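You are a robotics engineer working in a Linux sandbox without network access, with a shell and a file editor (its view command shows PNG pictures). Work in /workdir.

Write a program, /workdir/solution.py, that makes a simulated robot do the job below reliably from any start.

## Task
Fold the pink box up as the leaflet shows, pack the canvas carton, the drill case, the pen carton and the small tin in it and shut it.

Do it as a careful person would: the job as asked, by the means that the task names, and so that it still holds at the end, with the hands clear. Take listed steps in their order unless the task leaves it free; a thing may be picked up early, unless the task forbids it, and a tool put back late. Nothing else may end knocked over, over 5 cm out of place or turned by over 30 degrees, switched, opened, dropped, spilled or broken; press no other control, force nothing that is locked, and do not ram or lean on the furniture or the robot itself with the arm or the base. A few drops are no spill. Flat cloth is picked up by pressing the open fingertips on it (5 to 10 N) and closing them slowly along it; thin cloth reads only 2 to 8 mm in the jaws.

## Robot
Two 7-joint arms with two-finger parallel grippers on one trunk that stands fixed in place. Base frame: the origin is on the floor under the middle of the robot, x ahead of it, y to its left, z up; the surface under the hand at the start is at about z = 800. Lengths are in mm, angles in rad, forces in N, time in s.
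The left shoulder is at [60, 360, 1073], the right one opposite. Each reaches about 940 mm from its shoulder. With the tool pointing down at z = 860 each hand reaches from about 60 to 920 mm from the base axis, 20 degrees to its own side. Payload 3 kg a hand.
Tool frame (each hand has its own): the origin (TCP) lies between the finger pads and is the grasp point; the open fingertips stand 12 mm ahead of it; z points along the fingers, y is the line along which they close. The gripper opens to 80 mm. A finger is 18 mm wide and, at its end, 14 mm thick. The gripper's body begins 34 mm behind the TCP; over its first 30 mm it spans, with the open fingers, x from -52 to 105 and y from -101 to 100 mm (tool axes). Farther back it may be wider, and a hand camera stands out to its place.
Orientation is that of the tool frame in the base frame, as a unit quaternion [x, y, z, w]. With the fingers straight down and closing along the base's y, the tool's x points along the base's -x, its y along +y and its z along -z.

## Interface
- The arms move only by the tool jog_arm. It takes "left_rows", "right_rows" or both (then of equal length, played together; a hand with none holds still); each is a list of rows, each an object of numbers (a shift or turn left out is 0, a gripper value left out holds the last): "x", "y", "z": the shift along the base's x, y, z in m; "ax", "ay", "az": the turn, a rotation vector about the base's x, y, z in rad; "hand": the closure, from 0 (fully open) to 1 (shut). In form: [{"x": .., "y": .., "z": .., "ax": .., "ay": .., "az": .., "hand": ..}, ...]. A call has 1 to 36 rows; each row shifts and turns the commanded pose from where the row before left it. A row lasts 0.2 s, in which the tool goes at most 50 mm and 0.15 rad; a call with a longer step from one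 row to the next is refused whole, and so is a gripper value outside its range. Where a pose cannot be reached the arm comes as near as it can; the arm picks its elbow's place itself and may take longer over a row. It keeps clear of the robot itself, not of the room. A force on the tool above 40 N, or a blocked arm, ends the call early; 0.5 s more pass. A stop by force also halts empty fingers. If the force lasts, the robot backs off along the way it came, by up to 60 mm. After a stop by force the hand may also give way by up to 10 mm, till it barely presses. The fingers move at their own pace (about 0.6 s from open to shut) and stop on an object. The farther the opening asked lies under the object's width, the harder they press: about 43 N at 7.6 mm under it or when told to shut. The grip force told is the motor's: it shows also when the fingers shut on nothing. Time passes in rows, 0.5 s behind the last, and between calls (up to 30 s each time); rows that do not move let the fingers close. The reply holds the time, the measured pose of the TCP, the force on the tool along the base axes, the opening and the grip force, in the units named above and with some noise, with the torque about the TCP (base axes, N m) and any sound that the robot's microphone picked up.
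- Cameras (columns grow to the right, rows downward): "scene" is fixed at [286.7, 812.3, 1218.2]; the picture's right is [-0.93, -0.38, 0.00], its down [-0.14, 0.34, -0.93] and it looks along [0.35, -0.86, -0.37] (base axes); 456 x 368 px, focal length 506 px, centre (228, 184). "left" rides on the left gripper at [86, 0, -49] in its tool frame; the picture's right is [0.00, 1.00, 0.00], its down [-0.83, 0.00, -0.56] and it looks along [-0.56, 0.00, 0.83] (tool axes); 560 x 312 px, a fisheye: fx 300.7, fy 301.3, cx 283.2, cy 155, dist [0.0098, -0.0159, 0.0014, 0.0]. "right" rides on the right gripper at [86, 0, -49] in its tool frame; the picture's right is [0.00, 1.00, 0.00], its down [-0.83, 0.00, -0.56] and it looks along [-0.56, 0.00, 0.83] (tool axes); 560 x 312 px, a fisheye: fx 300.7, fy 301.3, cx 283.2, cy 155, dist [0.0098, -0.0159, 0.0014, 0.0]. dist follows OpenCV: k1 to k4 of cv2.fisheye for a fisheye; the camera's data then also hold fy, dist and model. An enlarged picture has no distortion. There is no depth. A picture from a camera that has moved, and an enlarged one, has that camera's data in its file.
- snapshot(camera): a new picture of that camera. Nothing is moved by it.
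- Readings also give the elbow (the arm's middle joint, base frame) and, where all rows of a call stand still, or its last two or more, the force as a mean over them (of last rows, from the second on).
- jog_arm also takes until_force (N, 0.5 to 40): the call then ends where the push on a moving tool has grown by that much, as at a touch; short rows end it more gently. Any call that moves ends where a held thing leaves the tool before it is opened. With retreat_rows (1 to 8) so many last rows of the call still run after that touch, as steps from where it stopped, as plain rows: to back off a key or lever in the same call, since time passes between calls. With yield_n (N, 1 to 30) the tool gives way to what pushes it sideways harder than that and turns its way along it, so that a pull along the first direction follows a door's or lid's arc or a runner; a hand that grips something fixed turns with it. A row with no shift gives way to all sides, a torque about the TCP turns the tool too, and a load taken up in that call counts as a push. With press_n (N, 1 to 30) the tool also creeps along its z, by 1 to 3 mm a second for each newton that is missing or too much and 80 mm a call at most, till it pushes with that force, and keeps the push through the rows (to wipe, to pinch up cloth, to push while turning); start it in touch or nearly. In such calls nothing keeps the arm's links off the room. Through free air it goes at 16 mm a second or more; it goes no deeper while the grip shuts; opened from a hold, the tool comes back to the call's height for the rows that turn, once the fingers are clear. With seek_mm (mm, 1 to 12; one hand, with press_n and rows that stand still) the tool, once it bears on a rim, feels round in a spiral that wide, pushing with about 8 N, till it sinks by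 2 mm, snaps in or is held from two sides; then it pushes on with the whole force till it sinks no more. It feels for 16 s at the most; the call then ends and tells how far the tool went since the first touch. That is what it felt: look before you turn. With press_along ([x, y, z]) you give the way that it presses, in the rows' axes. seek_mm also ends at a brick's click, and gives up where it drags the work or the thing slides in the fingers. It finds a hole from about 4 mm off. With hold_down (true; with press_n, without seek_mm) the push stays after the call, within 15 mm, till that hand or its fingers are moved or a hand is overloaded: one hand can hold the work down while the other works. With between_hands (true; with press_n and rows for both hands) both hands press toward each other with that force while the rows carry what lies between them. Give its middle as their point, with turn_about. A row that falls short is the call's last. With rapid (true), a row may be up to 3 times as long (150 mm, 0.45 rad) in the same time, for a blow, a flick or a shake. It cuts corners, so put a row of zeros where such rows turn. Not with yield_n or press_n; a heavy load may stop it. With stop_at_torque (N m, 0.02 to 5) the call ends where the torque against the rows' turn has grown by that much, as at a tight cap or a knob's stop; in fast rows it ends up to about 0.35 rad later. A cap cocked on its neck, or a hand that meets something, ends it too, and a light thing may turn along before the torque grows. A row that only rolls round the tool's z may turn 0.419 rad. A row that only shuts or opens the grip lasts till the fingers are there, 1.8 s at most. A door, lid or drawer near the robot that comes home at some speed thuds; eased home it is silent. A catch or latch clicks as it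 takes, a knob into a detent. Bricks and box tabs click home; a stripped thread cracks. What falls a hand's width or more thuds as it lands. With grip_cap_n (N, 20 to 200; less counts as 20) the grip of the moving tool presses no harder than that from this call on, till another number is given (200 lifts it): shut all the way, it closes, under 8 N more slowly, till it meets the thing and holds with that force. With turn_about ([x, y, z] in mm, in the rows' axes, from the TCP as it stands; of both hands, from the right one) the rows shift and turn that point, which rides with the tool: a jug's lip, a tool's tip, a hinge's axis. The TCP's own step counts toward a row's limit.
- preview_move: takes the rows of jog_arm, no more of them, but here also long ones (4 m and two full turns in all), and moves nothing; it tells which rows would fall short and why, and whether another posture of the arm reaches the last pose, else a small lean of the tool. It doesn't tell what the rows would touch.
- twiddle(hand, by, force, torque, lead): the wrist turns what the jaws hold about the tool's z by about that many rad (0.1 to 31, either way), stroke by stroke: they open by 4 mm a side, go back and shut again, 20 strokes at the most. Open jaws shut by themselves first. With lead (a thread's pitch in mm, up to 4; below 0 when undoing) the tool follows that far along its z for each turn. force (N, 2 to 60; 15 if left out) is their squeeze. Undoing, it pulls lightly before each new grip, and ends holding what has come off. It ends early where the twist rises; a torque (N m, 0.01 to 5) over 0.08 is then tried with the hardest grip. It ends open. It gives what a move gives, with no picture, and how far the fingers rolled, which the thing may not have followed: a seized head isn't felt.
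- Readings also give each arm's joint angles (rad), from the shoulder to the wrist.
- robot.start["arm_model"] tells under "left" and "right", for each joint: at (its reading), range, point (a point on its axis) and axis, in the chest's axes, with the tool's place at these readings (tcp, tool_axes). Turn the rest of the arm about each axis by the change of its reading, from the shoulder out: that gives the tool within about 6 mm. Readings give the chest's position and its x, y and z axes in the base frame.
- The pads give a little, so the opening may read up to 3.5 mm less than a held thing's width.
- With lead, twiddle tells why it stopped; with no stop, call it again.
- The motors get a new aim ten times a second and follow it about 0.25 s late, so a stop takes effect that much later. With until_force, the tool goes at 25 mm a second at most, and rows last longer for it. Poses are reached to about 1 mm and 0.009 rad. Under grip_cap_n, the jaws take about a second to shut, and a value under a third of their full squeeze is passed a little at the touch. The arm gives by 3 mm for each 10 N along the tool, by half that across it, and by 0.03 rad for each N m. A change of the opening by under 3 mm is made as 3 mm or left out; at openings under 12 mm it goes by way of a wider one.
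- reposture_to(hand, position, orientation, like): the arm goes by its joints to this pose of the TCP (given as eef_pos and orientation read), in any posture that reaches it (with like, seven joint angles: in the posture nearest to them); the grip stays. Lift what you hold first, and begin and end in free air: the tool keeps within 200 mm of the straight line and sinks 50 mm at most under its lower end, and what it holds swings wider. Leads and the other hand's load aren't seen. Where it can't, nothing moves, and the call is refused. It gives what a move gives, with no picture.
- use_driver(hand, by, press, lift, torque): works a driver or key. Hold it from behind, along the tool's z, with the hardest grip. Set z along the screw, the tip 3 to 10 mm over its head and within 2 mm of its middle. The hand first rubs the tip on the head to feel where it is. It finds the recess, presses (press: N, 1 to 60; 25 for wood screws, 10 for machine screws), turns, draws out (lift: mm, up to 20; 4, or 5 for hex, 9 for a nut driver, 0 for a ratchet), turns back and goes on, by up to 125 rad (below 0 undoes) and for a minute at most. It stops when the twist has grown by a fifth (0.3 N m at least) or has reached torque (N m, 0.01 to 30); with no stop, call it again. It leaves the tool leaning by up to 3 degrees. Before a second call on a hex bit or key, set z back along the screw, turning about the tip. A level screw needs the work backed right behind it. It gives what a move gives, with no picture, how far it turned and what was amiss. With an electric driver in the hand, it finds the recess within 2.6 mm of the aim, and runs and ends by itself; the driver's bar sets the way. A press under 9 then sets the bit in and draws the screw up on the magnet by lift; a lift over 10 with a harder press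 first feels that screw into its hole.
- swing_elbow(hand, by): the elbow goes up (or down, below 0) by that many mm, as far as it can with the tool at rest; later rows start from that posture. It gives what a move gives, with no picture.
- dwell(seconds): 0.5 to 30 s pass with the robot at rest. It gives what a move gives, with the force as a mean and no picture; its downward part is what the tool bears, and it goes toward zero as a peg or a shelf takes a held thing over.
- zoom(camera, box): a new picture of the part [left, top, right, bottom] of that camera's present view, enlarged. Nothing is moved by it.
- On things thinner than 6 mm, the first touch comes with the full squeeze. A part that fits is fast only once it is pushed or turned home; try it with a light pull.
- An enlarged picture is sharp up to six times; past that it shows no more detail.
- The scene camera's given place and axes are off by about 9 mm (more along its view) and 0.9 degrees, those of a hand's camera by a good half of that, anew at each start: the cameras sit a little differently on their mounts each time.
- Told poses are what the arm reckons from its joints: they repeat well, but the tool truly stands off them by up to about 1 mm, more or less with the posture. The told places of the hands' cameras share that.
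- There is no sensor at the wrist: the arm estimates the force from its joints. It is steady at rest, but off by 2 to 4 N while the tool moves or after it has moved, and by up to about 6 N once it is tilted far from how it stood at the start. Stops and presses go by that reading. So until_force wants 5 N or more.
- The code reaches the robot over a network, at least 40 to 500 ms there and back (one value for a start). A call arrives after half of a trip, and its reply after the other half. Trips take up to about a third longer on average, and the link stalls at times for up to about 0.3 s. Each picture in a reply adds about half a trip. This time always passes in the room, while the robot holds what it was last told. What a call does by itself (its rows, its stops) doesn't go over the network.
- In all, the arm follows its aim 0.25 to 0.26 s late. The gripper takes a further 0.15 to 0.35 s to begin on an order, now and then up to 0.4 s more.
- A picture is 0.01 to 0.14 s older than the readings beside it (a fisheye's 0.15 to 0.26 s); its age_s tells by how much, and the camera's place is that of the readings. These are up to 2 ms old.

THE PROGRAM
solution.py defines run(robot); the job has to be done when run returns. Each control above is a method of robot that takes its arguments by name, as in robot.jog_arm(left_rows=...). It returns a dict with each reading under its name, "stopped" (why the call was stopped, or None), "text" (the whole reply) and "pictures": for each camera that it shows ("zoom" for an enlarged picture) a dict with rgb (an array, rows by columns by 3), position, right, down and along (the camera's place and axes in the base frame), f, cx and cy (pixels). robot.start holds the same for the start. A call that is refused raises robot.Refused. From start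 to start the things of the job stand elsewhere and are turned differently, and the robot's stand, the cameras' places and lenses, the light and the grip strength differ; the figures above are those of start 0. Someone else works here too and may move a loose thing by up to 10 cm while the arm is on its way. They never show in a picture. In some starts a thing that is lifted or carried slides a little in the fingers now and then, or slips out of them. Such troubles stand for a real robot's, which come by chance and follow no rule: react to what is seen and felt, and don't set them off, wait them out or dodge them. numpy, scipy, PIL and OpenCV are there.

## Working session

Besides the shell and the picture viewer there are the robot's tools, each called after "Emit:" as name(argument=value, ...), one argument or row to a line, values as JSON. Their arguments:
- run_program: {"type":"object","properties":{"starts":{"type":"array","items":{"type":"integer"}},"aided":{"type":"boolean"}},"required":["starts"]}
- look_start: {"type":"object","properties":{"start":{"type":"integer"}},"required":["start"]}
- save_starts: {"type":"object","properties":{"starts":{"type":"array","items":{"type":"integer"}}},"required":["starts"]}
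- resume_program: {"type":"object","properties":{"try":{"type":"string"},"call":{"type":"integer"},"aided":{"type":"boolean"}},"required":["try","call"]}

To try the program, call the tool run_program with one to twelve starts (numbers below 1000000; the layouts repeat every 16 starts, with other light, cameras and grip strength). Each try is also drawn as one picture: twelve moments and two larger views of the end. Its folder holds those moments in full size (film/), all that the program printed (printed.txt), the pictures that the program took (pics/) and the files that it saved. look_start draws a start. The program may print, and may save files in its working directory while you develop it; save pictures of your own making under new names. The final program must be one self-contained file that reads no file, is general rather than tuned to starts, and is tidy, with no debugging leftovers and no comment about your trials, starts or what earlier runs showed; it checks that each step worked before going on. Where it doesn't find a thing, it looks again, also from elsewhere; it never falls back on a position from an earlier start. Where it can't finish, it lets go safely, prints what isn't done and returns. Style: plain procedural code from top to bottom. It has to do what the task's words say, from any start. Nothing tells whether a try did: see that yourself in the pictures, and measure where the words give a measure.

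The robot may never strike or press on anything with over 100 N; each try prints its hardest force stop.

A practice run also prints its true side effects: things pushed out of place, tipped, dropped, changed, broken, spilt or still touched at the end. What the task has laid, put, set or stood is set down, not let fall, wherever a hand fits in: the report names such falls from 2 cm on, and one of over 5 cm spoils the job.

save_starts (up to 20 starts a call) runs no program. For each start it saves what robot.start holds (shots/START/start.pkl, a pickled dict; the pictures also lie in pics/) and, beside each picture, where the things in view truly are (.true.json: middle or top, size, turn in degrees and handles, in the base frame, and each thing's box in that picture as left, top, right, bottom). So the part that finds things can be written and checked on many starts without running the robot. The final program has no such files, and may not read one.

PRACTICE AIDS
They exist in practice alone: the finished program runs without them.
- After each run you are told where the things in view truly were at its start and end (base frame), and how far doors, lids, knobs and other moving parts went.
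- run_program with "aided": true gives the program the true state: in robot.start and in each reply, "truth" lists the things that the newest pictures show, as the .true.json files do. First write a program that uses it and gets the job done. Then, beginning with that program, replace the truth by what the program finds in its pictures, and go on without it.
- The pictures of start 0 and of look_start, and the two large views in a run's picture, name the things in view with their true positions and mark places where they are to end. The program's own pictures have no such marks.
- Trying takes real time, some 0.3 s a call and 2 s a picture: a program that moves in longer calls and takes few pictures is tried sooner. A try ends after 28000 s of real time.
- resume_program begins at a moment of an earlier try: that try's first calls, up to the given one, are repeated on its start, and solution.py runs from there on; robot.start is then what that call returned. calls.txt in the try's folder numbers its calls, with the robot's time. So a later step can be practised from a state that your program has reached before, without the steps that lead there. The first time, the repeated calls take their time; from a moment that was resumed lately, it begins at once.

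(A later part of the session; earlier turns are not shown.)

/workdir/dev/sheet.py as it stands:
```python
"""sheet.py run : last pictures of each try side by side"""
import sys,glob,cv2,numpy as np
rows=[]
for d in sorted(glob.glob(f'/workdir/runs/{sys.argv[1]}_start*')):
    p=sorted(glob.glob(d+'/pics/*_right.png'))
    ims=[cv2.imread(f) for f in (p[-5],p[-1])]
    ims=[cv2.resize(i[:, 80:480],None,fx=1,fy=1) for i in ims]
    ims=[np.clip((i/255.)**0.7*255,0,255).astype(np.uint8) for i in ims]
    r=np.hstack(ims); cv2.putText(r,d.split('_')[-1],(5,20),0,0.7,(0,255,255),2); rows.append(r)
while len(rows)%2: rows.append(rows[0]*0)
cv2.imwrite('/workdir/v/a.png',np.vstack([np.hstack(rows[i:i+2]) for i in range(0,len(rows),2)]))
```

View /workdir/v/a.png

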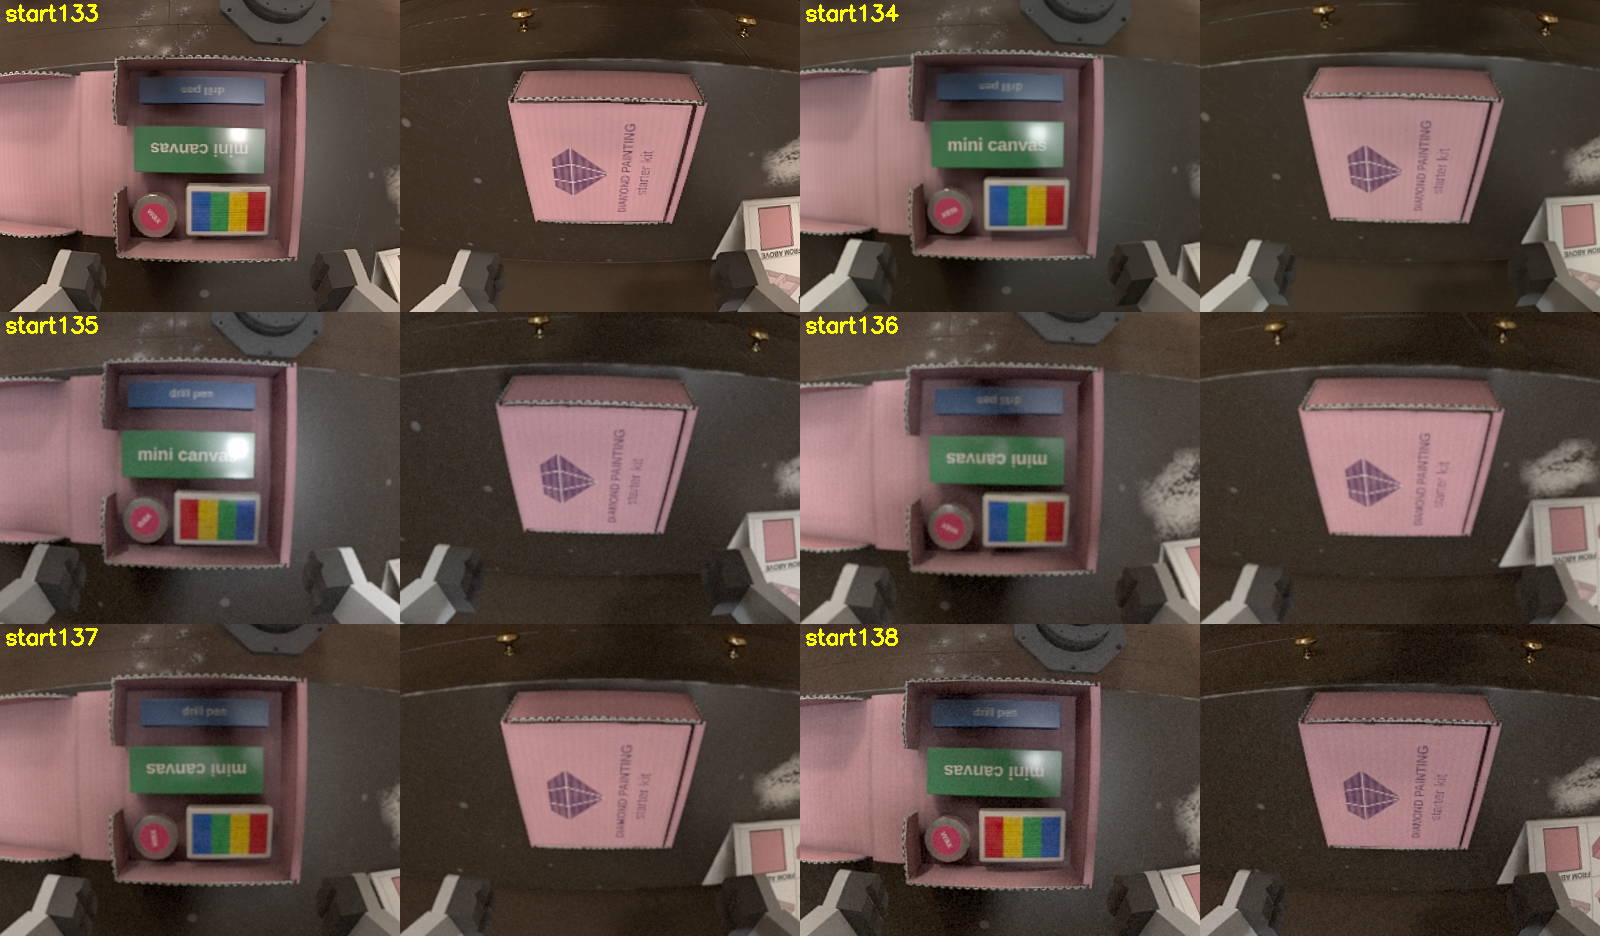

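Emit:
run_program(
  starts=[139,140,141,142,143],
)

```text
start 139: the program ran to its end; ended at 696 s after 419 calls; force stops 0; side effects: none; picture: runs/090_start139/film.png
truly, at the start (base frame, mm): pink box middle [734.0, -336.0, 801.0], turned 171.0 degrees; canvas carton middle [545.0, 248.0, 810.0], turned 107.0 degrees; pink box inside top [734.0, -337.0, 803.0], turned 171.0 degrees; drill case middle [601.0, -94.0, 810.0], turned -124.0 degrees; pen carton middle [607.0, 36.0, 809.0], turned -5.0 degrees; small tin middle [617.0, 119.0, 809.0], turned -156.0 degrees; leaflet middle [788.0, 117.0, 933.0], turned -90.0 degrees; pink box right side middle [618.0, -318.0, 801.0], turned to 0.0 degrees (shut 90.0, open 0.0); pink box right back ear middle [601.0, -429.0, 801.0], turned to 0.0 degrees (shut 90.0, open 0.0); pink box right front ear middle [635.0, -206.0, 801.0], turned to -0.0 degrees (shut 90.0, open 0.0); pink box right lid wing middle [594.0, -541.0, 801.0], turned to 0.0 degrees (shut 90.0, open 0.0); pink box back wall middle [717.0, -448.0, 801.0], turned to -0.0 degrees (shut 90.0, open 0.0); pink box inner wall middle [761.0, -165.0, 801.0], turned to -0.0 degrees (shut 90.0, open 0.0); pink box front wall middle [752.0, -224.0, 801.0], turned to -0.0 degrees (shut 90.0, open 0.0); pink box wall top middle [756.0, -194.0, 801.0], turned to -0.0 degrees (shut 90.0, open 0.0); pink box lid middle [701.0, -554.0, 801.0], turned to 0.0 degrees (shut 90.0, open 0.0)
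truly, at the end (base frame, mm): pink box middle [582.0, -307.0, 801.0], turned 179.0 degrees; canvas carton middle [574.0, -314.0, 813.0], turned 89.0 degrees; pink box inside top [582.0, -308.0, 803.0], turned 179.0 degrees; drill case middle [637.0, -285.0, 813.0], turned -91.0 degrees; pen carton middle [514.0, -308.0, 812.0], turned 89.0 degrees; small tin middle [641.0, -360.0, 812.0], turned -82.0 degrees; pink box right back ear middle [518.0, -389.0, 828.0], turned to 89.5 degrees (shut 90.0, open 0.0); pink box back wall middle [581.0, -394.0, 828.0], turned to 88.0 degrees (shut 90.0, open 0.0); pink box right lid wing middle [496.0, -308.0, 834.0], turned to 91.4 degrees (shut 90.0, open 0.0); pink box lid middle [582.0, -314.0, 854.0], turned to 92.0 degrees (shut 90.0, open 0.0); pink box right side middle [491.0, -305.0, 828.0], turned to 89.4 degrees (shut 90.0, open 0.0); pink box left back ear middle [643.0, -391.0, 828.0], turned to 89.5 degrees (shut 90.0, open 0.0); pink box left lid wing middle [669.0, -312.0, 834.0], turned to 90.2 degrees (shut 90.0, open 0.0); pink box wall top middle [584.0, -223.0, 854.0], turned to 91.0 degrees (shut 90.0, open 0.0); pink box right front ear middle [521.0, -222.0, 828.0], turned to 89.6 degrees (shut 90.0, open 0.0); pink box left side middle [674.0, -309.0, 828.0], turned to 89.3 degrees (shut 90.0, open 0.0)
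truly, parts that move: pink box right side turns from 90 (shut) to 0 (open) degrees: 0 at the start, 0 to 129 on the way, 89.4 at the end; pink box right back ear turns from 90 (shut) to 0 (open) degrees: 0 at the start, 0 to 172 on the way, 89.5 at the end; pink box right front ear turns from 90 (shut) to 0 (open) degrees: -0 at the start, -0 to 171.9 on the way, 89.6 at the end; pink box right lid wing turns from 90 (shut) to 0 (open) degrees: 0 at the start, 0 to 172 on the way, 91.4 at the end; pink box back wall turns from 90 (shut) to 0 (open) degrees: -0 at the start, -1.5 to 90.5 on the way, 88 at the end; pink box inner wall turns from 90 (shut) to 0 (open) degrees: -0 at the start, -0.3 to 110.3 on the way, 88.2 at the end; pink box front wall turns from 90 (shut) to 0 (open) degrees: -0 at the start, -0.4 to 90.5 on the way, 89.5 at the end; pink box wall top turns from 90 (shut) to 0 (open) degrees: -0 at the start, -0.5 to 97.6 on the way, 91 at the end
The box is folded, packed and shut.

start 140: the program ran to its end; ended at 720 s after 419 calls; force stops 0; side effects: none; picture: runs/090_start140/film.png
truly, at the start (base frame, mm): pink box middle [722.0, -386.0, 801.0], turned 161.0 degrees; canvas carton middle [631.0, 98.0, 810.0], turned -94.0 degrees; pink box inside top [722.0, -388.0, 803.0], turned 161.0 degrees; drill case middle [602.0, -116.0, 810.0], turned 44.0 degrees; pen carton middle [546.0, 186.0, 809.0], turned 119.0 degrees; small tin middle [549.0, 16.0, 809.0], turned -154.0 degrees; pink box right back ear middle [574.0, -453.0, 801.0], turned to 0.0 degrees (shut 90.0, open 0.0); pink box right side middle [611.0, -347.0, 801.0], turned to 0.0 degrees (shut 90.0, open 0.0); pink box right lid wing middle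 [546.0, -563.0, 801.0], turned to 0.0 degrees (shut 90.0, open 0.0); leaflet middle [794.0, 40.0, 933.0], turned -90.0 degrees; pink box back wall middle [685.0, -493.0, 801.0], turned to -0.0 degrees (shut 90.0, open 0.0); pink box lid middle [649.0, -595.0, 801.0], turned to 0.0 degrees (shut 90.0, open 0.0); pink box right front ear middle [648.0, -241.0, 801.0], turned to -0.0 degrees (shut 90.0, open 0.0); pink box lid flap middle [615.0, -693.0, 801.0], turned to 0.0 degrees (shut 90.0, open 0.0); pink box front wall middle [760.0, -279.0, 801.0], turned to -0.0 degrees (shut 90.0, open 0.0); pink box left back ear middle [796.0, -532.0, 801.0], turned to 0.0 degrees (shut 90.0, open 0.0)
truly, at the end (base frame, mm): pink box middle [583.0, -329.0, 801.0], turned 178.0 degrees; canvas carton middle [573.0, -333.0, 813.0], turned -91.0 degrees; pink box inside top [583.0, -330.0, 803.0], turned 178.0 degrees; drill case middle [635.0, -303.0, 813.0], turned 89.0 degrees; pen carton middle [516.0, -330.0, 812.0], turned -92.0 degrees; small tin middle [640.0, -380.0, 812.0], turned -100.0 degrees; pink box right back ear middle [518.0, -410.0, 828.0], turned to 89.5 degrees (shut 90.0, open 0.0); pink box back wall middle [580.0, -416.0, 828.0], turned to 87.7 degrees (shut 90.0, open 0.0); pink box right lid wing middle [496.0, -330.0, 833.0], turned to 91.5 degrees (shut 90.0, open 0.0); pink box lid middle [583.0, -336.0, 854.0], turned to 92.6 degrees (shut 90.0, open 0.0); pink box right side middle [491.0, -326.0, 828.0], turned to 89.6 degrees (shut 90.0, open 0.0); pink box left back ear middle [643.0, -414.0, 828.0], turned to 89.5 degrees (shut 90.0, open 0.0); pink box wall top middle [585.0, -245.0, 854.0], turned to 90.7 degrees (shut 90.0, open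 0.0); pink box left lid wing middle [669.0, -335.0, 833.0], turned to 91.5 degrees (shut 90.0, open 0.0); pink box right front ear middle [523.0, -243.0, 828.0], turned to 89.6 degrees (shut 90.0, open 0.0); pink box left side middle [675.0, -331.0, 828.0], turned to 89.3 degrees (shut 90.0, open 0.0)
truly, parts that move: pink box right back ear turns from 90 (shut) to 0 (open) degrees: 0 at the start, 0 to 172 on the way, 89.5 at the end; pink box right side turns from 90 (shut) to 0 (open) degrees: 0 at the start, 0 to 128.9 on the way, 89.6 at the end; pink box right lid wing turns from 90 (shut) to 0 (open) degrees: 0 at the start, 0 to 172 on the way, 91.5 at the end; pink box back wall turns from 90 (shut) to 0 (open) degrees: -0 at the start, -2 to 90.5 on the way, 87.7 at the end; pink box lid turns from 90 (shut) to 0 (open) degrees: 0 at the start, -1.8 to 92.6 on the way, 92.6 at the end; pink box right front ear turns from 90 (shut) to 0 (open) degrees: -0 at the start, -0 to 172 on the way, 89.6 at the end; pink box lid flap turns from 90 (shut) to 0 (open) degrees: 0 at the start, 0 to 124.2 on the way, 87.1 at the end; pink box front wall turns from 90 (shut) to 0 (open) degrees: -0 at the start, -0.7 to 90.6 on the way, 89.5 at the end
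The box is folded, packed and shut.

start 141: the program ran to its end; ended at 736 s after 431 calls; force stops 0; side effects: none; picture: runs/090_start141/film.png
truly, at the start (base frame, mm): pink box middle [660.0, -290.0, 801.0], turned -174.0 degrees; canvas carton middle [636.0, 262.0, 810.0], turned 89.0 degrees; pink box inside top [660.0, -291.0, 803.0], turned -174.0 degrees; drill case middle [639.0, -19.0, 810.0], turned -80.0 degrees; pen carton middle [564.0, 200.0, 809.0], turned 103.0 degrees; small tin middle [653.0, 150.0, 809.0], turned 172.0 degrees; pink box right front ear middle [531.0, -190.0, 801.0], turned to -0.0 degrees (shut 90.0, open 0.0); pink box right side middle [542.0, -302.0, 801.0], turned to 0.0 degrees (shut 90.0, open 0.0); pink box front wall middle [648.0, -177.0, 801.0], turned to -0.0 degrees (shut 90.0, open 0.0); pink box wall top middle [645.0, -147.0, 801.0], turned to -0.0 degrees (shut 90.0, open 0.0); pink box inner wall middle [642.0, -118.0, 801.0], turned to -0.0 degrees (shut 90.0, open 0.0); pink box right back ear middle [554.0, -414.0, 801.0], turned to 0.0 degrees (shut 90.0, open 0.0); pink box back wall middle [672.0, -402.0, 801.0], turned to -0.0 degrees (shut 90.0, open 0.0); pink box left front ear middle [765.0, -165.0, 801.0], turned to -0.0 degrees (shut 90.0, open 0.0); leaflet middle [845.0, 136.0, 933.0], turned -88.0 degrees; pink box left side middle [777.0, -277.0, 801.0], turned to 0.0 degrees (shut 90.0, open 0.0)
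truly, at the end (base frame, mm): pink box middle [635.0, -266.0, 801.0], turned 179.0 degrees; canvas carton middle [626.0, -272.0, 813.0], turned -90.0 degrees; pink box back wall middle [634.0, -354.0, 828.0], turned to 87.5 degrees (shut 90.0, open 0.0); pink box right lid wing middle [549.0, -268.0, 836.0], turned to 90.9 degrees (shut 90.0, open 0.0); pink box right side middle [544.0, -265.0, 828.0], turned to 89.7 degrees (shut 90.0, open 0.0); pink box lid middle [635.0, -274.0, 857.0], turned to 90.9 degrees (shut 90.0, open 0.0); pink box wall top middle [637.0, -183.0, 854.0], turned to 91.1 degrees (shut 90.0, open 0.0); pink box left side middle [727.0, -268.0, 828.0], turned to 89.3 degrees (shut 90.0, open 0.0)
truly, parts that move: pink box right front ear turns from 90 (shut) to 0 (open) degrees: -0 at the start, -0 to 171.9 on the way, 89.6 at the end; pink box right side turns from 90 (shut) to 0 (open) degrees: 0 at the start, 0 to 128.7 on the way, 89.7 at the end; pink box front wall turns from 90 (shut) to 0 (open) degrees: -0 at the start, -0.4 to 90.5 on the way, 89.5 at the end; pink box wall top turns from 90 (shut) to 0 (open) degrees: -0 at the start, -0 to 98.9 on the way, 91.1 at the end; pink box inner wall turns from 90 (shut) to 0 (open) degrees: -0 at the start, -0 to 109.6 on the way, 88.1 at the end; pink box right back ear turns from 90 (shut) to 0 (open) degrees: 0 at the start, 0 to 171.8 on the way, 89.5 at the end; pink box back wall turns from 90 (shut) to 0 (open) degrees: -0 at the start, -1.9 to 90.5 on the way, 87.5 at the end; pink box left front ear turns from 90 (shut) to 0 (open) degrees: -0 at the start, -0 to 171.1 on the way, 89.6 at the end
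The box is folded, packed and shut.

start 142: the program ran to its end; ended at 775 s after 457 calls; force stops 0; side effects: none; picture: runs/090_start142/film.png
truly, at the start (base frame, mm): pink box middle [692.0, -353.0, 801.0], turned 160.0 degrees; canvas carton middle [629.0, 250.0, 810.0], turned 89.0 degrees; pink box inside top [692.0, -355.0, 803.0], turned 160.0 degrees; drill case middle [542.0, 28.0, 810.0], turned -104.0 degrees; pen carton middle [657.0, -50.0, 809.0], turned -88.0 degrees; small tin middle [545.0, 157.0, 809.0], turned -130.0 degrees; leaflet middle [794.0, 136.0, 933.0], turned -91.0 degrees; pink box right side middle [581.0, -313.0, 801.0], turned to 0.0 degrees (shut 90.0, open 0.0); pink box right front ear middle [619.0, -208.0, 801.0], turned to -0.0 degrees (shut 90.0, open 0.0); pink box right back ear middle [543.0, -420.0, 801.0], turned to 0.0 degrees (shut 90.0, open 0.0); pink box front wall middle [730.0, -247.0, 801.0], turned to -0.0 degrees (shut 90.0, open 0.0); pink box wall top middle [740.0, -218.0, 801.0], turned to -0.0 degrees (shut 90.0, open 0.0); pink box back wall middle [654.0, -460.0, 801.0], turned to -0.0 degrees (shut 90.0, open 0.0); pink box inner wall middle [750.0, -191.0, 801.0], turned to -0.0 degrees (shut 90.0, open 0.0); pink box right lid wing middle [515.0, -529.0, 801.0], turned to 0.0 degrees (shut 90.0, open 0.0); pink box left side middle [803.0, -393.0, 801.0], turned to 0.0 degrees (shut 90.0, open 0.0)
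truly, at the end (base frame, mm): canvas carton middle [577.0, -280.0, 813.0], turned -89.0 degrees; pink box right back ear middle [523.0, -356.0, 828.0], turned to 89.5 degrees (shut 90.0, open 0.0); pink box back wall middle [586.0, -361.0, 828.0], turned to 87.6 degrees (shut 90.0, open 0.0); pink box right lid wing middle [500.0, -276.0, 834.0], turned to 91.5 degrees (shut 90.0, open 0.0); pink box lid middle [586.0, -280.0, 855.0], turned to 92.3 degrees (shut 90.0, open 0.0); pink box right side middle [494.0, -273.0, 828.0], turned to 89.6 degrees (shut 90.0, open 0.0); pink box left back ear middle [648.0, -357.0, 828.0], turned to 89.4 degrees (shut 90.0, open 0.0); pink box left lid wing middle [673.0, -277.0, 834.0], turned to 91.0 degrees (shut 90.0, open 0.0); pink box left side middle [678.0, -274.0, 828.0], turned to 89.3 degrees (shut 90.0, open 0.0); pink box wall top middle [587.0, -190.0, 854.0], turned to 91.1 degrees (shut 90.0, open 0.0); pink box lid flap middle [587.0, -198.0, 833.0], turned to 87.4 degrees (shut 90.0, open 0.0); pink box inner wall middle [587.0, -194.0, 828.0], turned to 88.1 degrees (shut 90.0, open 0.0); pink box front wall middle [587.0, -186.0, 828.0], turned to 89.5 degrees (shut 90.0, open 0.0)
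truly, parts that move: pink box right side turns from 90 (shut) to 0 (open) degrees: 0 at the start, 0 to 127.7 on the way, 89.6 at the end; pink box right front ear turns from 90 (shut) to 0 (open) degrees: -0 at the start, -0 to 171.8 on the way, 89.6 at the end; pink box right back ear turns from 90 (shut) to 0 (open) degrees: 0 at the start, 0 to 172 on the way, 89.5 at the end; pink box front wall turns from 90 (shut) to 0 (open) degrees: -0 at the start, -0.5 to 90.6 on the way, 89.5 at the end; pink box wall top turns from 90 (shut) to 0 (open) degrees: -0 at the start, -0.2 to 99 on the way, 91.1 at the end; pink box back wall turns from 90 (shut) to 0 (open) degrees: -0 at the start, -2.3 to 90.5 on the way, 87.6 at the end; pink box inner wall turns from 90 (shut) to 0 (open) degrees: -0 at the start, -0.1 to 108.9 on the way, 88.1 at the end; pink box right lid wing turns from 90 (shut) to 0 (open) degrees: 0 at the start, 0 to 172 on the way, 91.5 at the end
pack the canvas carton: stopped in row 14 (right hand): the held thing left the tool; the commanded pose is now the measured one
The box is folded, packed and shut.

start 143: the program ran to its end; ended at 735 s after 442 calls; force stops 0; side effects: none; picture: runs/090_start143/film.png
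truly, at the start (base frame, mm): pink box middle [713.0, -335.0, 801.0], turned 151.0 degrees; canvas carton middle [634.0, 257.0, 810.0], turned 97.0 degrees; pink box inside top [712.0, -336.0, 803.0], turned 151.0 degrees; drill case middle [595.0, -97.0, 810.0], turned 164.0 degrees; pen carton middle [540.0, 200.0, 809.0], turned -75.0 degrees; small tin middle [581.0, 63.0, 809.0], turned 61.0 degrees; leaflet middle [794.0, 140.0, 933.0], turned -90.0 degrees; pink box right side middle [610.0, -277.0, 801.0], turned to 0.0 degrees (shut 90.0, open 0.0); pink box right back ear middle [555.0, -375.0, 801.0], turned to 0.0 degrees (shut 90.0, open 0.0); pink box right front ear middle [665.0, -179.0, 801.0], turned to -0.0 degrees (shut 90.0, open 0.0); pink box right lid wing middle [509.0, -478.0, 801.0], turned to 0.0 degrees (shut 90.0, open 0.0); pink box back wall middle [658.0, -434.0, 801.0], turned to -0.0 degrees (shut 90.0, open 0.0); pink box front wall middle [768.0, -236.0, 801.0], turned to -0.0 degrees (shut 90.0, open 0.0); pink box wall top middle [783.0, -210.0, 801.0], turned to -0.0 degrees (shut 90.0, open 0.0); pink box inner wall middle [797.0, -184.0, 801.0], turned to -0.0 degrees (shut 90.0, open 0.0); pink box lid middle [605.0, -528.0, 801.0], turned to 0.0 degrees (shut 90.0, open 0.0)
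truly, at the end (base frame, mm): canvas carton middle [575.0, -300.0, 813.0], turned -89.0 degrees; pink box right back ear middle [522.0, -377.0, 828.0], turned to 89.5 degrees (shut 90.0, open 0.0); pink box back wall middle [584.0, -382.0, 828.0], turned to 87.6 degrees (shut 90.0, open 0.0); pink box right lid wing middle [498.0, -297.0, 834.0], turned to 91.0 degrees (shut 90.0, open 0.0); pink box lid middle [585.0, -301.0, 854.0], turned to 92.6 degrees (shut 90.0, open 0.0); pink box right side middle [493.0, -293.0, 828.0], turned to 89.8 degrees (shut 90.0, open 0.0); pink box left back ear middle [646.0, -378.0, 828.0], turned to 89.5 degrees (shut 90.0, open 0.0); pink box left lid wing middle [671.0, -299.0, 834.0], turned to 91.0 degrees (shut 90.0, open 0.0); pink box wall top middle [585.0, -211.0, 854.0], turned to 91.3 degrees (shut 90.0, open 0.0); pink box left side middle [676.0, -295.0, 828.0], turned to 89.3 degrees (shut 90.0, open 0.0); pink box lid flap middle [585.0, -219.0, 832.0], turned to 87.2 degrees (shut 90.0, open 0.0); pink box inner wall middle [585.0, -214.0, 828.0], turned to 88.0 degrees (shut 90.0, open 0.0); pink box front wall middle [585.0, -207.0, 828.0], turned to 89.5 degrees (shut 90.0, open 0.0)
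truly, parts that move: pink box right side turns from 90 (shut) to 0 (open) degrees: 0 at the start, 0 to 128.9 on the way, 89.8 at the end; pink box right back ear turns from 90 (shut) to 0 (open) degrees: 0 at the start, 0 to 172 on the way, 89.5 at the end; pink box right front ear turns from 90 (shut) to 0 (open) degrees: -0 at the start, -0 to 171.7 on the way, 89.6 at the end; pink box right lid wing turns from 90 (shut) to 0 (open) degrees: 0 at the start, 0 to 172 on the way, 91 at the end; pink box back wall turns from 90 (shut) to 0 (open) degrees: -0 at the start, -1.5 to 90.5 on the way, 87.6 at the end; pink box front wall turns from 90 (shut) to 0 (open) degrees: -0 at the start, -0.4 to 90.6 on the way, 89.5 at the end; pink box wall top turns from 90 (shut) to 0 (open) degrees: -0 at the start, -0.2 to 97.4 on the way, 91.3 at the end; pink box inner wall turns from 90 (shut) to 0 (open) degrees: -0 at the start, -0.1 to 110.9 on the way, 88 at the end
The box is folded, packed and shut.
```

```bash
cd /workdir && python dev/sheet.py 090
```

```text
(no output)
```

View /workdir/v/a.png

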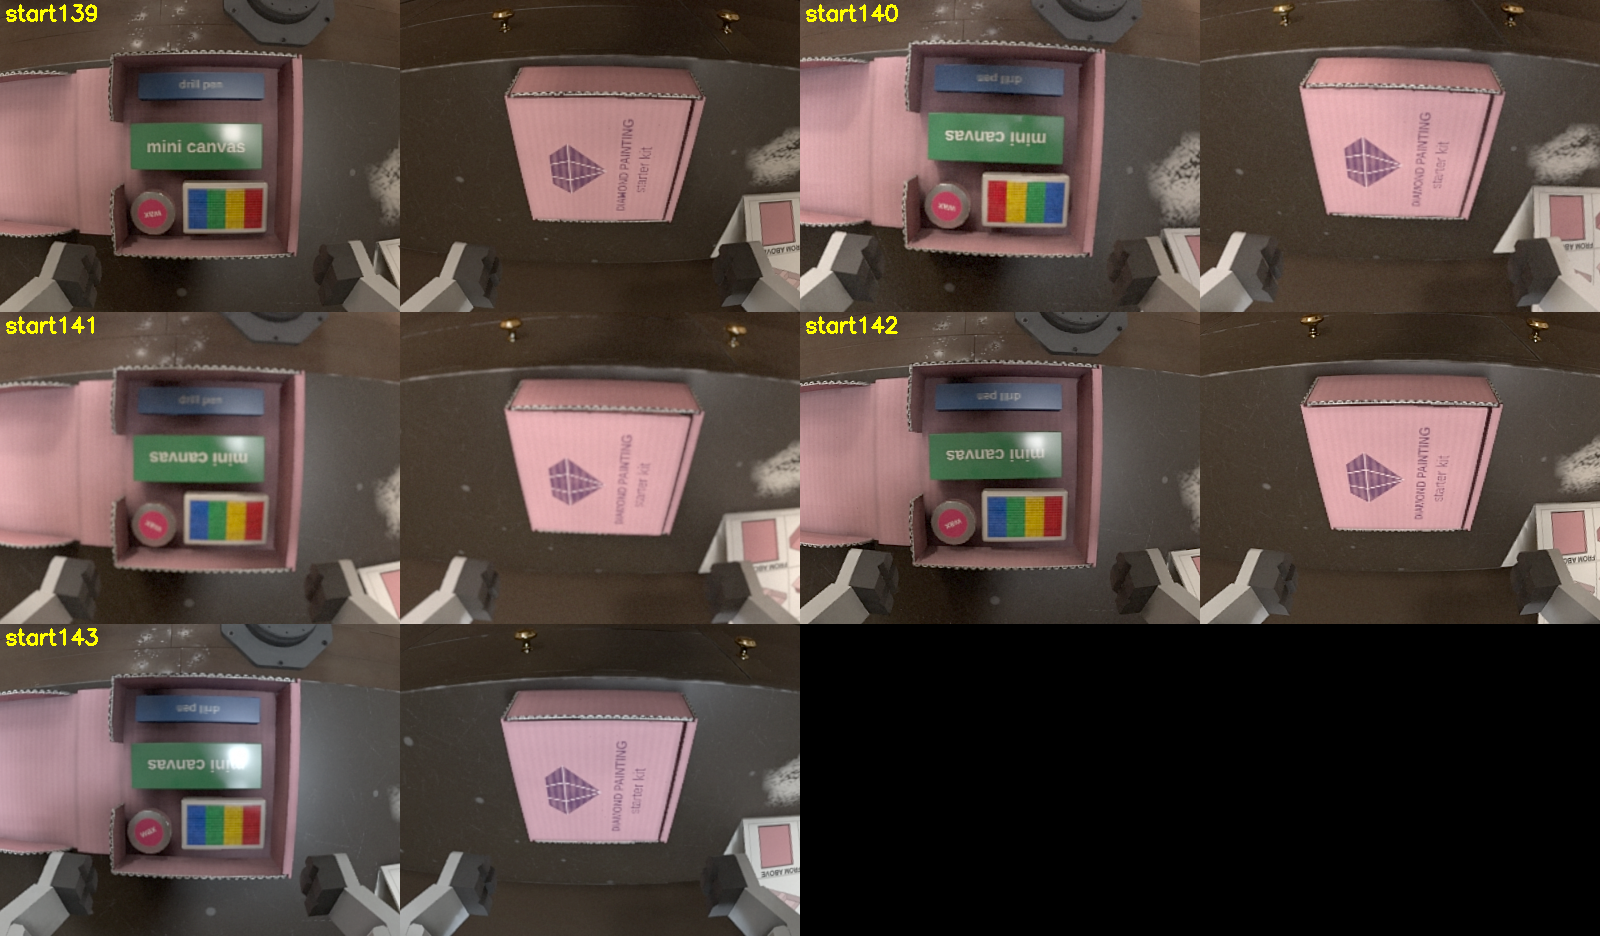

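```bash
cd /workdir && cmp solution.py dev/solution_final6.py && echo same
```

```text
same
```

Emit:
run_program(
  starts=[144,145,146,147,148],
)

```text
start 144: the program ran to its end; ended at 832 s after 410 calls; force stops 0; side effects: none; picture: runs/091_start144/film.png
truly, at the start (base frame, mm): pink box middle [691.0, -271.0, 801.0], turned -152.0 degrees; canvas carton middle [647.0, 173.0, 810.0], turned -176.0 degrees; pink box inside top [692.0, -273.0, 803.0], turned -152.0 degrees; drill case middle [587.0, -2.0, 810.0], turned 80.0 degrees; pen carton middle [594.0, 303.0, 809.0], turned 90.0 degrees; small tin middle [677.0, 39.0, 809.0], turned 26.0 degrees; pink box right front ear middle [534.0, -229.0, 801.0], turned to -0.0 degrees (shut 90.0, open 0.0); pink box right side middle [587.0, -328.0, 801.0], turned to 0.0 degrees (shut 90.0, open 0.0); leaflet middle [843.0, 136.0, 933.0], turned -92.0 degrees; pink box wall top middle [623.0, -146.0, 801.0], turned to -0.0 degrees (shut 90.0, open 0.0); pink box front wall middle [637.0, -172.0, 801.0], turned to -0.0 degrees (shut 90.0, open 0.0); pink box inner wall middle [609.0, -120.0, 801.0], turned to -0.0 degrees (shut 90.0, open 0.0); pink box right back ear middle [641.0, -427.0, 801.0], turned to 0.0 degrees (shut 90.0, open 0.0); pink box left front ear middle [741.0, -116.0, 801.0], turned to -0.0 degrees (shut 90.0, open 0.0); pink box back wall middle [745.0, -371.0, 801.0], turned to -0.0 degrees (shut 90.0, open 0.0)
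truly, at the end (base frame, mm): canvas carton middle [627.0, -275.0, 813.0], turned -92.0 degrees; pen carton middle [570.0, -269.0, 812.0], turned -92.0 degrees; pink box back wall middle [633.0, -356.0, 828.0], turned to 87.6 degrees (shut 90.0, open 0.0); pink box right lid wing middle [550.0, -269.0, 834.0], turned to 92.7 degrees (shut 90.0, open 0.0); pink box right side middle [545.0, -265.0, 828.0], turned to 89.8 degrees (shut 90.0, open 0.0); pink box lid middle [636.0, -276.0, 855.0], turned to 92.3 degrees (shut 90.0, open 0.0); pink box wall top middle [639.0, -185.0, 854.0], turned to 91.5 degrees (shut 90.0, open 0.0); pink box lid flap middle [639.0, -193.0, 832.0], turned to 87.4 degrees (shut 90.0, open 0.0); pink box left side middle [728.0, -272.0, 828.0], turned to 89.3 degrees (shut 90.0, open 0.0)
truly, parts that move: pink box right front ear turns from 90 (shut) to 0 (open) degrees: -0 at the start, -0 to 171.9 on the way, 89.6 at the end; pink box right side turns from 90 (shut) to 0 (open) degrees: 0 at the start, 0 to 128.6 on the way, 89.8 at the end; pink box wall top turns from 90 (shut) to 0 (open) degrees: -0 at the start, -0.3 to 98.8 on the way, 91.5 at the end; pink box front wall turns from 90 (shut) to 0 (open) degrees: -0 at the start, -0.4 to 90.6 on the way, 89.5 at the end; pink box inner wall turns from 90 (shut) to 0 (open) degrees: -0 at the start, -0.1 to 109.9 on the way, 87.7 at the end; pink box right back ear turns from 90 (shut) to 0 (open) degrees: 0 at the start, 0 to 172 on the way, 89.5 at the end; pink box left front ear turns from 90 (shut) to 0 (open) degrees: -0 at the start, -0 to 171.9 on the way, 89.6 at the end; pink box back wall turns from 90 (shut) to 0 (open) degrees: -0 at the start, -2.3 to 90.5 on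 the way, 87.6 at the end
The box is folded, packed and shut.

start 145: the program ran to its end; ended at 696 s after 411 calls; force stops 0; side effects: none; picture: runs/091_start145/film.png
truly, at the start (base frame, mm): pink box middle [608.0, -318.0, 801.0], turned 178.0 degrees; canvas carton middle [652.0, 211.0, 810.0], turned 92.0 degrees; pink box inside top [608.0, -319.0, 803.0], turned 178.0 degrees; drill case middle [635.0, -43.0, 810.0], turned 165.0 degrees; pen carton middle [535.0, 45.0, 809.0], turned -108.0 degrees; small tin middle [540.0, 157.0, 809.0], turned 18.0 degrees; leaflet middle [794.0, 140.0, 933.0], turned -90.0 degrees; pink box right front ear middle [494.0, -200.0, 801.0], turned to -0.0 degrees (shut 90.0, open 0.0); pink box front wall middle [612.0, -205.0, 801.0], turned to -0.0 degrees (shut 90.0, open 0.0); pink box right side middle [490.0, -313.0, 801.0], turned to -0.0 degrees (shut 90.0, open 0.0); pink box wall top middle [614.0, -175.0, 801.0], turned to -0.0 degrees (shut 90.0, open 0.0); pink box inner wall middle [615.0, -145.0, 801.0], turned to -0.0 degrees (shut 90.0, open 0.0); pink box left front ear middle [730.0, -210.0, 801.0], turned to -0.0 degrees (shut 90.0, open 0.0); pink box right back ear middle [485.0, -425.0, 801.0], turned to 0.0 degrees (shut 90.0, open 0.0); pink box back wall middle [603.0, -431.0, 801.0], turned to -0.0 degrees (shut 90.0, open 0.0); pink box left side middle [726.0, -323.0, 801.0], turned to 0.0 degrees (shut 90.0, open 0.0)
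truly, at the end (base frame, mm): pink box middle [586.0, -268.0, 801.0], turned 179.0 degrees; canvas carton middle [576.0, -274.0, 813.0], turned 89.0 degrees; pink box inside top [586.0, -270.0, 803.0], turned 179.0 degrees; drill case middle [638.0, -245.0, 813.0], turned -91.0 degrees; pen carton middle [520.0, -270.0, 812.0], turned -91.0 degrees; small tin middle [643.0, -321.0, 812.0], turned 80.0 degrees; pink box right back ear middle [522.0, -350.0, 828.0], turned to 89.5 degrees (shut 90.0, open 0.0); pink box back wall middle [584.0, -356.0, 828.0], turned to 87.6 degrees (shut 90.0, open 0.0); pink box right lid wing middle [500.0, -270.0, 834.0], turned to 91.9 degrees (shut 90.0, open 0.0); pink box lid middle [586.0, -275.0, 855.0], turned to 92.2 degrees (shut 90.0, open 0.0); pink box right side middle [495.0, -266.0, 828.0], turned to 90.2 degrees (shut 90.0, open 0.0); pink box left back ear middle [647.0, -353.0, 828.0], turned to 89.4 degrees (shut 90.0, open 0.0); pink box left lid wing middle [673.0, -274.0, 834.0], turned to 91.3 degrees (shut 90.0, open 0.0); pink box left side middle [678.0, -270.0, 828.0], turned to 89.3 degrees (shut 90.0, open 0.0); pink box wall top middle [588.0, -184.0, 854.0], turned to 91.0 degrees (shut 90.0, open 0.0); pink box right front ear middle [526.0, -183.0, 828.0], turned to 89.6 degrees (shut 90.0, open 0.0)
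truly, parts that move: pink box right front ear turns from 90 (shut) to 0 (open) degrees: -0 at the start, -0 to 171.9 on the way, 89.6 at the end; pink box front wall turns from 90 (shut) to 0 (open) degrees: -0 at the start, -0.3 to 90.6 on the way, 89.5 at the end; pink box right side turns from 90 (shut) to 0 (open) degrees: -0 at the start, -0 to 129.7 on the way, 90.2 at the end; pink box wall top turns from 90 (shut) to 0 (open) degrees: -0 at the start, -0.4 to 99.1 on the way, 91 at the end; pink box inner wall turns from 90 (shut) to 0 (open) degrees: -0 at the start, -0.3 to 112.5 on the way, 88.3 at the end; pink box left front ear turns from 90 (shut) to 0 (open) degrees: -0 at the start, -0 to 172 on the way, 89.6 at the end; pink box right back ear turns from 90 (shut) to 0 (open) degrees: 0 at the start, 0 to 172 on the way, 89.5 at the end; pink box back wall turns from 90 (shut) to 0 (open) degrees: -0 at the start, -1.9 to 90.5 on the way, 87.6 at the end
The box is folded, packed and shut.

start 146: the program ran to its end; ended at 779 s after 450 calls; force stops 3, the hardest at 47 N; side effects: none; picture: runs/091_start146/film.png
truly, at the start (base frame, mm): pink box middle [642.0, -243.0, 801.0], turned 160.0 degrees; canvas carton middle [583.0, 284.0, 810.0], turned 29.0 degrees; pink box inside top [642.0, -244.0, 803.0], turned 160.0 degrees; drill case middle [590.0, 70.0, 810.0], turned -97.0 degrees; pen carton middle [523.0, 51.0, 809.0], turned -84.0 degrees; small tin middle [567.0, 177.0, 809.0], turned -8.0 degrees; leaflet middle [775.0, 206.0, 933.0], turned -88.0 degrees; pink box right back ear middle [492.0, -307.0, 801.0], turned to 0.0 degrees (shut 90.0, open 0.0); pink box right side middle [531.0,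 -202.0, 801.0], turned to 0.0 degrees (shut 90.0, open 0.0); pink box back wall middle [603.0, -349.0, 801.0], turned to -0.0 degrees (shut 90.0, open 0.0); pink box right lid wing middle [463.0, -416.0, 801.0], turned to 0.0 degrees (shut 90.0, open 0.0); pink box right front ear middle [571.0, -96.0, 801.0], turned to -0.0 degrees (shut 90.0, open 0.0); pink box lid middle [565.0, -450.0, 801.0], turned to 0.0 degrees (shut 90.0, open 0.0); pink box front wall middle [681.0, -137.0, 801.0], turned to -0.0 degrees (shut 90.0, open 0.0); pink box left back ear middle [714.0, -389.0, 801.0], turned to 0.0 degrees (shut 90.0, open 0.0); pink box left side middle [753.0, -284.0, 801.0], turned to 0.0 degrees (shut 90.0, open 0.0)
truly, at the end (base frame, mm): canvas carton middle [578.0, -276.0, 813.0], turned 88.0 degrees; pink box back wall middle [585.0, -357.0, 828.0], turned to 87.6 degrees (shut 90.0, open 0.0); pink box right lid wing middle [499.0, -272.0, 834.0], turned to 90.2 degrees (shut 90.0, open 0.0); pink box lid middle [586.0, -277.0, 855.0], turned to 92.2 degrees (shut 90.0, open 0.0); pink box right side middle [495.0, -268.0, 828.0], turned to 90.4 degrees (shut 90.0, open 0.0); pink box left side middle [678.0, -271.0, 828.0], turned to 89.3 degrees (shut 90.0, open 0.0); pink box wall top middle [588.0, -186.0, 854.0], turned to 90.7 degrees (shut 90.0, open 0.0); pink box inner wall middle [588.0, -190.0, 828.0], turned to 88.5 degrees (shut 90.0, open 0.0); pink box front wall middle [588.0, -183.0, 828.0], turned to 89.5 degrees (shut 90.0, open 0.0)
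truly, parts that move: pink box right back ear turns from 90 (shut) to 0 (open) degrees: 0 at the start, 0 to 172 on the way, 89.5 at the end; pink box right side turns from 90 (shut) to 0 (open) degrees: 0 at the start, 0 to 128.8 on the way, 90.4 at the end; pink box back wall turns from 90 (shut) to 0 (open) degrees: -0 at the start, -1.5 to 90.5 on the way, 87.6 at the end; pink box right lid wing turns from 90 (shut) to 0 (open) degrees: 0 at the start, 0 to 172 on the way, 90.2 at the end; pink box right front ear turns from 90 (shut) to 0 (open) degrees: -0 at the start, -0 to 171.9 on the way, 89.6 at the end; pink box lid turns from 90 (shut) to 0 (open) degrees: 0 at the start, -1.8 to 92.2 on the way, 92.2 at the end; pink box front wall turns from 90 (shut) to 0 (open) degrees: -0 at the start, -0.4 to 90.6 on the way, 89.5 at the end; pink box left back ear turns from 90 (shut) to 0 (open) degrees: 0 at the start, -0.2 to 172 on the way, 89.4 at the end
drag the blank: stopped in row 2 (right hand): the force on the tool passed its limit at 40 N (the readings are from after the stop); the commanded pose is now the measured one
drag the blank: stopped in row 3 (right hand): the force on the tool passed its limit at 40 N (the readings are from after the stop); the commanded pose is now the measured one
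fold the left back ear: stopped in row 3 (left hand): the force on the tool passed its limit at 47 N (the readings are from after the stop); the commanded pose is now the measured one
The box is folded, packed and shut.

start 147: the program ran to its end; ended at 683 s after 397 calls; force stops 0; side effects: none; picture: runs/091_start147/film.png
truly, at the start (base frame, mm): pink box middle [617.0, -297.0, 801.0], turned -155.0 degrees; canvas carton middle [631.0, 244.0, 810.0], turned 95.0 degrees; pink box inside top [618.0, -298.0, 803.0], turned -155.0 degrees; drill case middle [614.0, -17.0, 810.0], turned 87.0 degrees; pen carton middle [512.0, 146.0, 809.0], turned -74.0 degrees; small tin middle [594.0, 124.0, 809.0], turned -153.0 degrees; pink box back wall middle [665.0, -400.0, 801.0], turned to -0.0 degrees (shut 90.0, open 0.0); pink box right side middle [510.0, -346.0, 801.0], turned to 0.0 degrees (shut 90.0, open 0.0); pink box front wall middle [570.0, -194.0, 801.0], turned to -0.0 degrees (shut 90.0, open 0.0); pink box left side middle [725.0, -248.0, 801.0], turned to 0.0 degrees (shut 90.0, open 0.0); pink box right back ear middle [557.0, -448.0, 801.0], turned to 0.0 degrees (shut 90.0, open 0.0); leaflet middle [779.0, 135.0, 933.0], turned -91.0 degrees; pink box wall top middle [558.0, -167.0, 801.0], turned to -0.0 degrees (shut 90.0, open 0.0); pink box left back ear middle [772.0, -350.0, 801.0], turned to 0.0 degrees (shut 90.0, open 0.0); pink box right front ear middle [463.0, -243.0, 801.0], turned to -0.0 degrees (shut 90.0, open 0.0); pink box left front ear middle [678.0, -145.0, 801.0], turned to -0.0 degrees (shut 90.0, open 0.0)
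truly, at the end (base frame, mm): pink box middle [584.0, -265.0, 801.0], turned 179.0 degrees; canvas carton middle [574.0, -272.0, 813.0], turned 90.0 degrees; pink box inside top [584.0, -267.0, 803.0], turned 179.0 degrees; drill case middle [638.0, -242.0, 813.0], turned 89.0 degrees; pen carton middle [517.0, -268.0, 812.0], turned -91.0 degrees; small tin middle [642.0, -318.0, 812.0], turned -99.0 degrees; pink box right back ear middle [521.0, -347.0, 828.0], turned to 89.5 degrees (shut 90.0, open 0.0); pink box back wall middle [583.0, -353.0, 828.0], turned to 87.6 degrees (shut 90.0, open 0.0); pink box right lid wing middle [497.0, -267.0, 834.0], turned to 90.1 degrees (shut 90.0, open 0.0); pink box lid middle [584.0, -272.0, 855.0], turned to 92.1 degrees (shut 90.0, open 0.0); pink box right side middle [493.0, -263.0, 828.0], turned to 89.4 degrees (shut 90.0, open 0.0); pink box left back ear middle [645.0, -349.0, 828.0], turned to 89.4 degrees (shut 90.0, open 0.0); pink box left lid wing middle [671.0, -270.0, 834.0], turned to 90.7 degrees (shut 90.0, open 0.0); pink box left side middle [676.0, -266.0, 828.0], turned to 89.4 degrees (shut 90.0, open 0.0); pink box wall top middle [586.0, -181.0, 854.0], turned to 91.7 degrees (shut 90.0, open 0.0); pink box right front ear middle [523.0, -180.0, 828.0], turned to 89.6 degrees (shut 90.0, open 0.0)
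truly, parts that move: pink box back wall turns from 90 (shut) to 0 (open) degrees: -0 at the start, -1.2 to 90.5 on the way, 87.6 at the end; pink box right side turns from 90 (shut) to 0 (open) degrees: 0 at the start, 0 to 128.9 on the way, 89.4 at the end; pink box front wall turns from 90 (shut) to 0 (open) degrees: -0 at the start, -0.3 to 90.6 on the way, 89.5 at the end; pink box left side turns from 90 (shut) to 0 (open) degrees: 0 at the start, 0 to 129 on the way, 89.4 at the end; pink box right back ear turns from 90 (shut) to 0 (open) degrees: 0 at the start, 0 to 171.9 on the way, 89.5 at the end; pink box wall top turns from 90 (shut) to 0 (open) degrees: -0 at the start, -0.4 to 97 on the way, 91.7 at the end; pink box left back ear turns from 90 (shut) to 0 (open) degrees: 0 at the start, -0.2 to 169.4 on the way, 89.4 at the end; pink box right front ear turns from 90 (shut) to 0 (open) degrees: -0 at the start, -0 to 170.8 on the way, 89.6 at the end
The box is folded, packed and shut.

start 148: the program ran to its end; ended at 777 s after 427 calls; force stops 0; side effects: none; picture: runs/091_start148/film.png
truly, at the start (base frame, mm): pink box middle [702.0, -402.0, 801.0], turned -173.0 degrees; canvas carton middle [720.0, 170.0, 810.0], turned -93.0 degrees; pink box inside top [702.0, -403.0, 803.0], turned -173.0 degrees; drill case middle [734.0, 14.0, 810.0], turned -87.0 degrees; pen carton middle [642.0, 65.0, 809.0], turned -85.0 degrees; small tin middle [650.0, -81.0, 809.0], turned 101.0 degrees; pink box right front ear middle [571.0, -305.0, 801.0], turned to -0.0 degrees (shut 90.0, open 0.0); pink box front wall middle [688.0, -289.0, 801.0], turned to -0.0 degrees (shut 90.0, open 0.0); pink box wall top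 middle [684.0, -260.0, 801.0], turned to -0.0 degrees (shut 90.0, open 0.0); leaflet middle [894.0, 90.0, 933.0], turned -90.0 degrees; pink box right side middle [584.0, -416.0, 801.0], turned to -0.0 degrees (shut 90.0, open 0.0); pink box inner wall middle [680.0, -231.0, 801.0], turned to -0.0 degrees (shut 90.0, open 0.0); pink box left front ear middle [805.0, -276.0, 801.0], turned to -0.0 degrees (shut 90.0, open 0.0); pink box right back ear middle [598.0, -528.0, 801.0], turned to 0.0 degrees (shut 90.0, open 0.0); pink box left side middle [819.0, -387.0, 801.0], turned to 0.0 degrees (shut 90.0, open 0.0); pink box back wall middle [716.0, -514.0, 801.0], turned to -0.0 degrees (shut 90.0, open 0.0)
truly, at the end (base frame, mm): canvas carton middle [677.0, -271.0, 813.0], turned 89.0 degrees; pen carton middle [618.0, -268.0, 812.0], turned -91.0 degrees; small tin middle [742.0, -318.0, 812.0], turned -110.0 degrees; pink box right back ear middle [621.0, -347.0, 828.0], turned to 89.5 degrees (shut 90.0, open 0.0); pink box right lid wing middle [599.0, -267.0, 835.0], turned to 92.4 degrees (shut 90.0, open 0.0); pink box back wall middle [683.0, -353.0, 828.0], turned to 87.6 degrees (shut 90.0, open 0.0); pink box right side middle [593.0, -263.0, 828.0], turned to 89.6 degrees (shut 90.0, open 0.0); pink box lid middle [685.0, -272.0, 856.0], turned to 91.5 degrees (shut 90.0, open 0.0); pink box left back ear middle [746.0, -350.0, 828.0], turned to 89.4 degrees (shut 90.0, open 0.0)
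truly, parts that move: pink box right front ear turns from 90 (shut) to 0 (open) degrees: -0 at the start, -0 to 171.8 on the way, 89.6 at the end; pink box front wall turns from 90 (shut) to 0 (open) degrees: -0 at the start, -0.4 to 90.6 on the way, 89.5 at the end; pink box wall top turns from 90 (shut) to 0 (open) degrees: -0 at the start, -0 to 97.6 on the way, 91.4 at the end; pink box right side turns from 90 (shut) to 0 (open) degrees: -0 at the start, -0 to 128.2 on the way, 89.6 at the end; pink box inner wall turns from 90 (shut) to 0 (open) degrees: -0 at the start, -0 to 108.3 on the way, 87.8 at the end; pink box left front ear turns from 90 (shut) to 0 (open) degrees: -0 at the start, -0 to 171.7 on the way, 89.6 at the end; pink box right back ear turns from 90 (shut) to 0 (open) degrees: 0 at the start, 0 to 172 on the way, 89.5 at the end; pink box left side turns from 90 (shut) to 0 (open) degrees: 0 at the start, 0 to 128.1 on the way, 89.3 at the end
The box is folded, packed and shut.
```

```bash
cd /workdir && python dev/sheet.py 091; grep -n "#" solution.py | grep -v -- "-----"; grep -n -i "start[0-9 ]*[0-9]\|trial\|debug\|earlier run" solution.py | head
```

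```text
383:# seen: the faces that show the thing's colour; edged: those whose edges are sharp enough to measure.
384:# slot: where in the box it is let down; shove: how far it is then pushed toward a side wall;
385:# grip: how far from its middle it is held; least: the poorest match that counts in the shade of the tray.
401:# The drill case is known by its top; fallen upside down, it is plain white.
526:        # The shaded inside of the tray hardly looks pink, so here a lack of pink counts for little.
601:        # A springy panel has slid off a finger, which does no harm: go on from that row.
872:        # The jaws come slanting, as the hand's body has no room for more, and wedge the edge between them.
1062:    # Swing the free finger round to the front.
349:        trial, mounts = dict(state), {hand: S.mount[hand].copy() for hand in HANDS}
354:                trial[name] = value
355:        return trial, mounts
358:        trial, mounts = unpack(values)
361:            points = np.concatenate([p for p, _, _ in placed_faces(shape, trial, pic['position'])])[index]
362:            parts.append(np.sum((project(pic, points, mounts[pic['hand']]) - seen) * normal, 1) + trial['swell'])
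```

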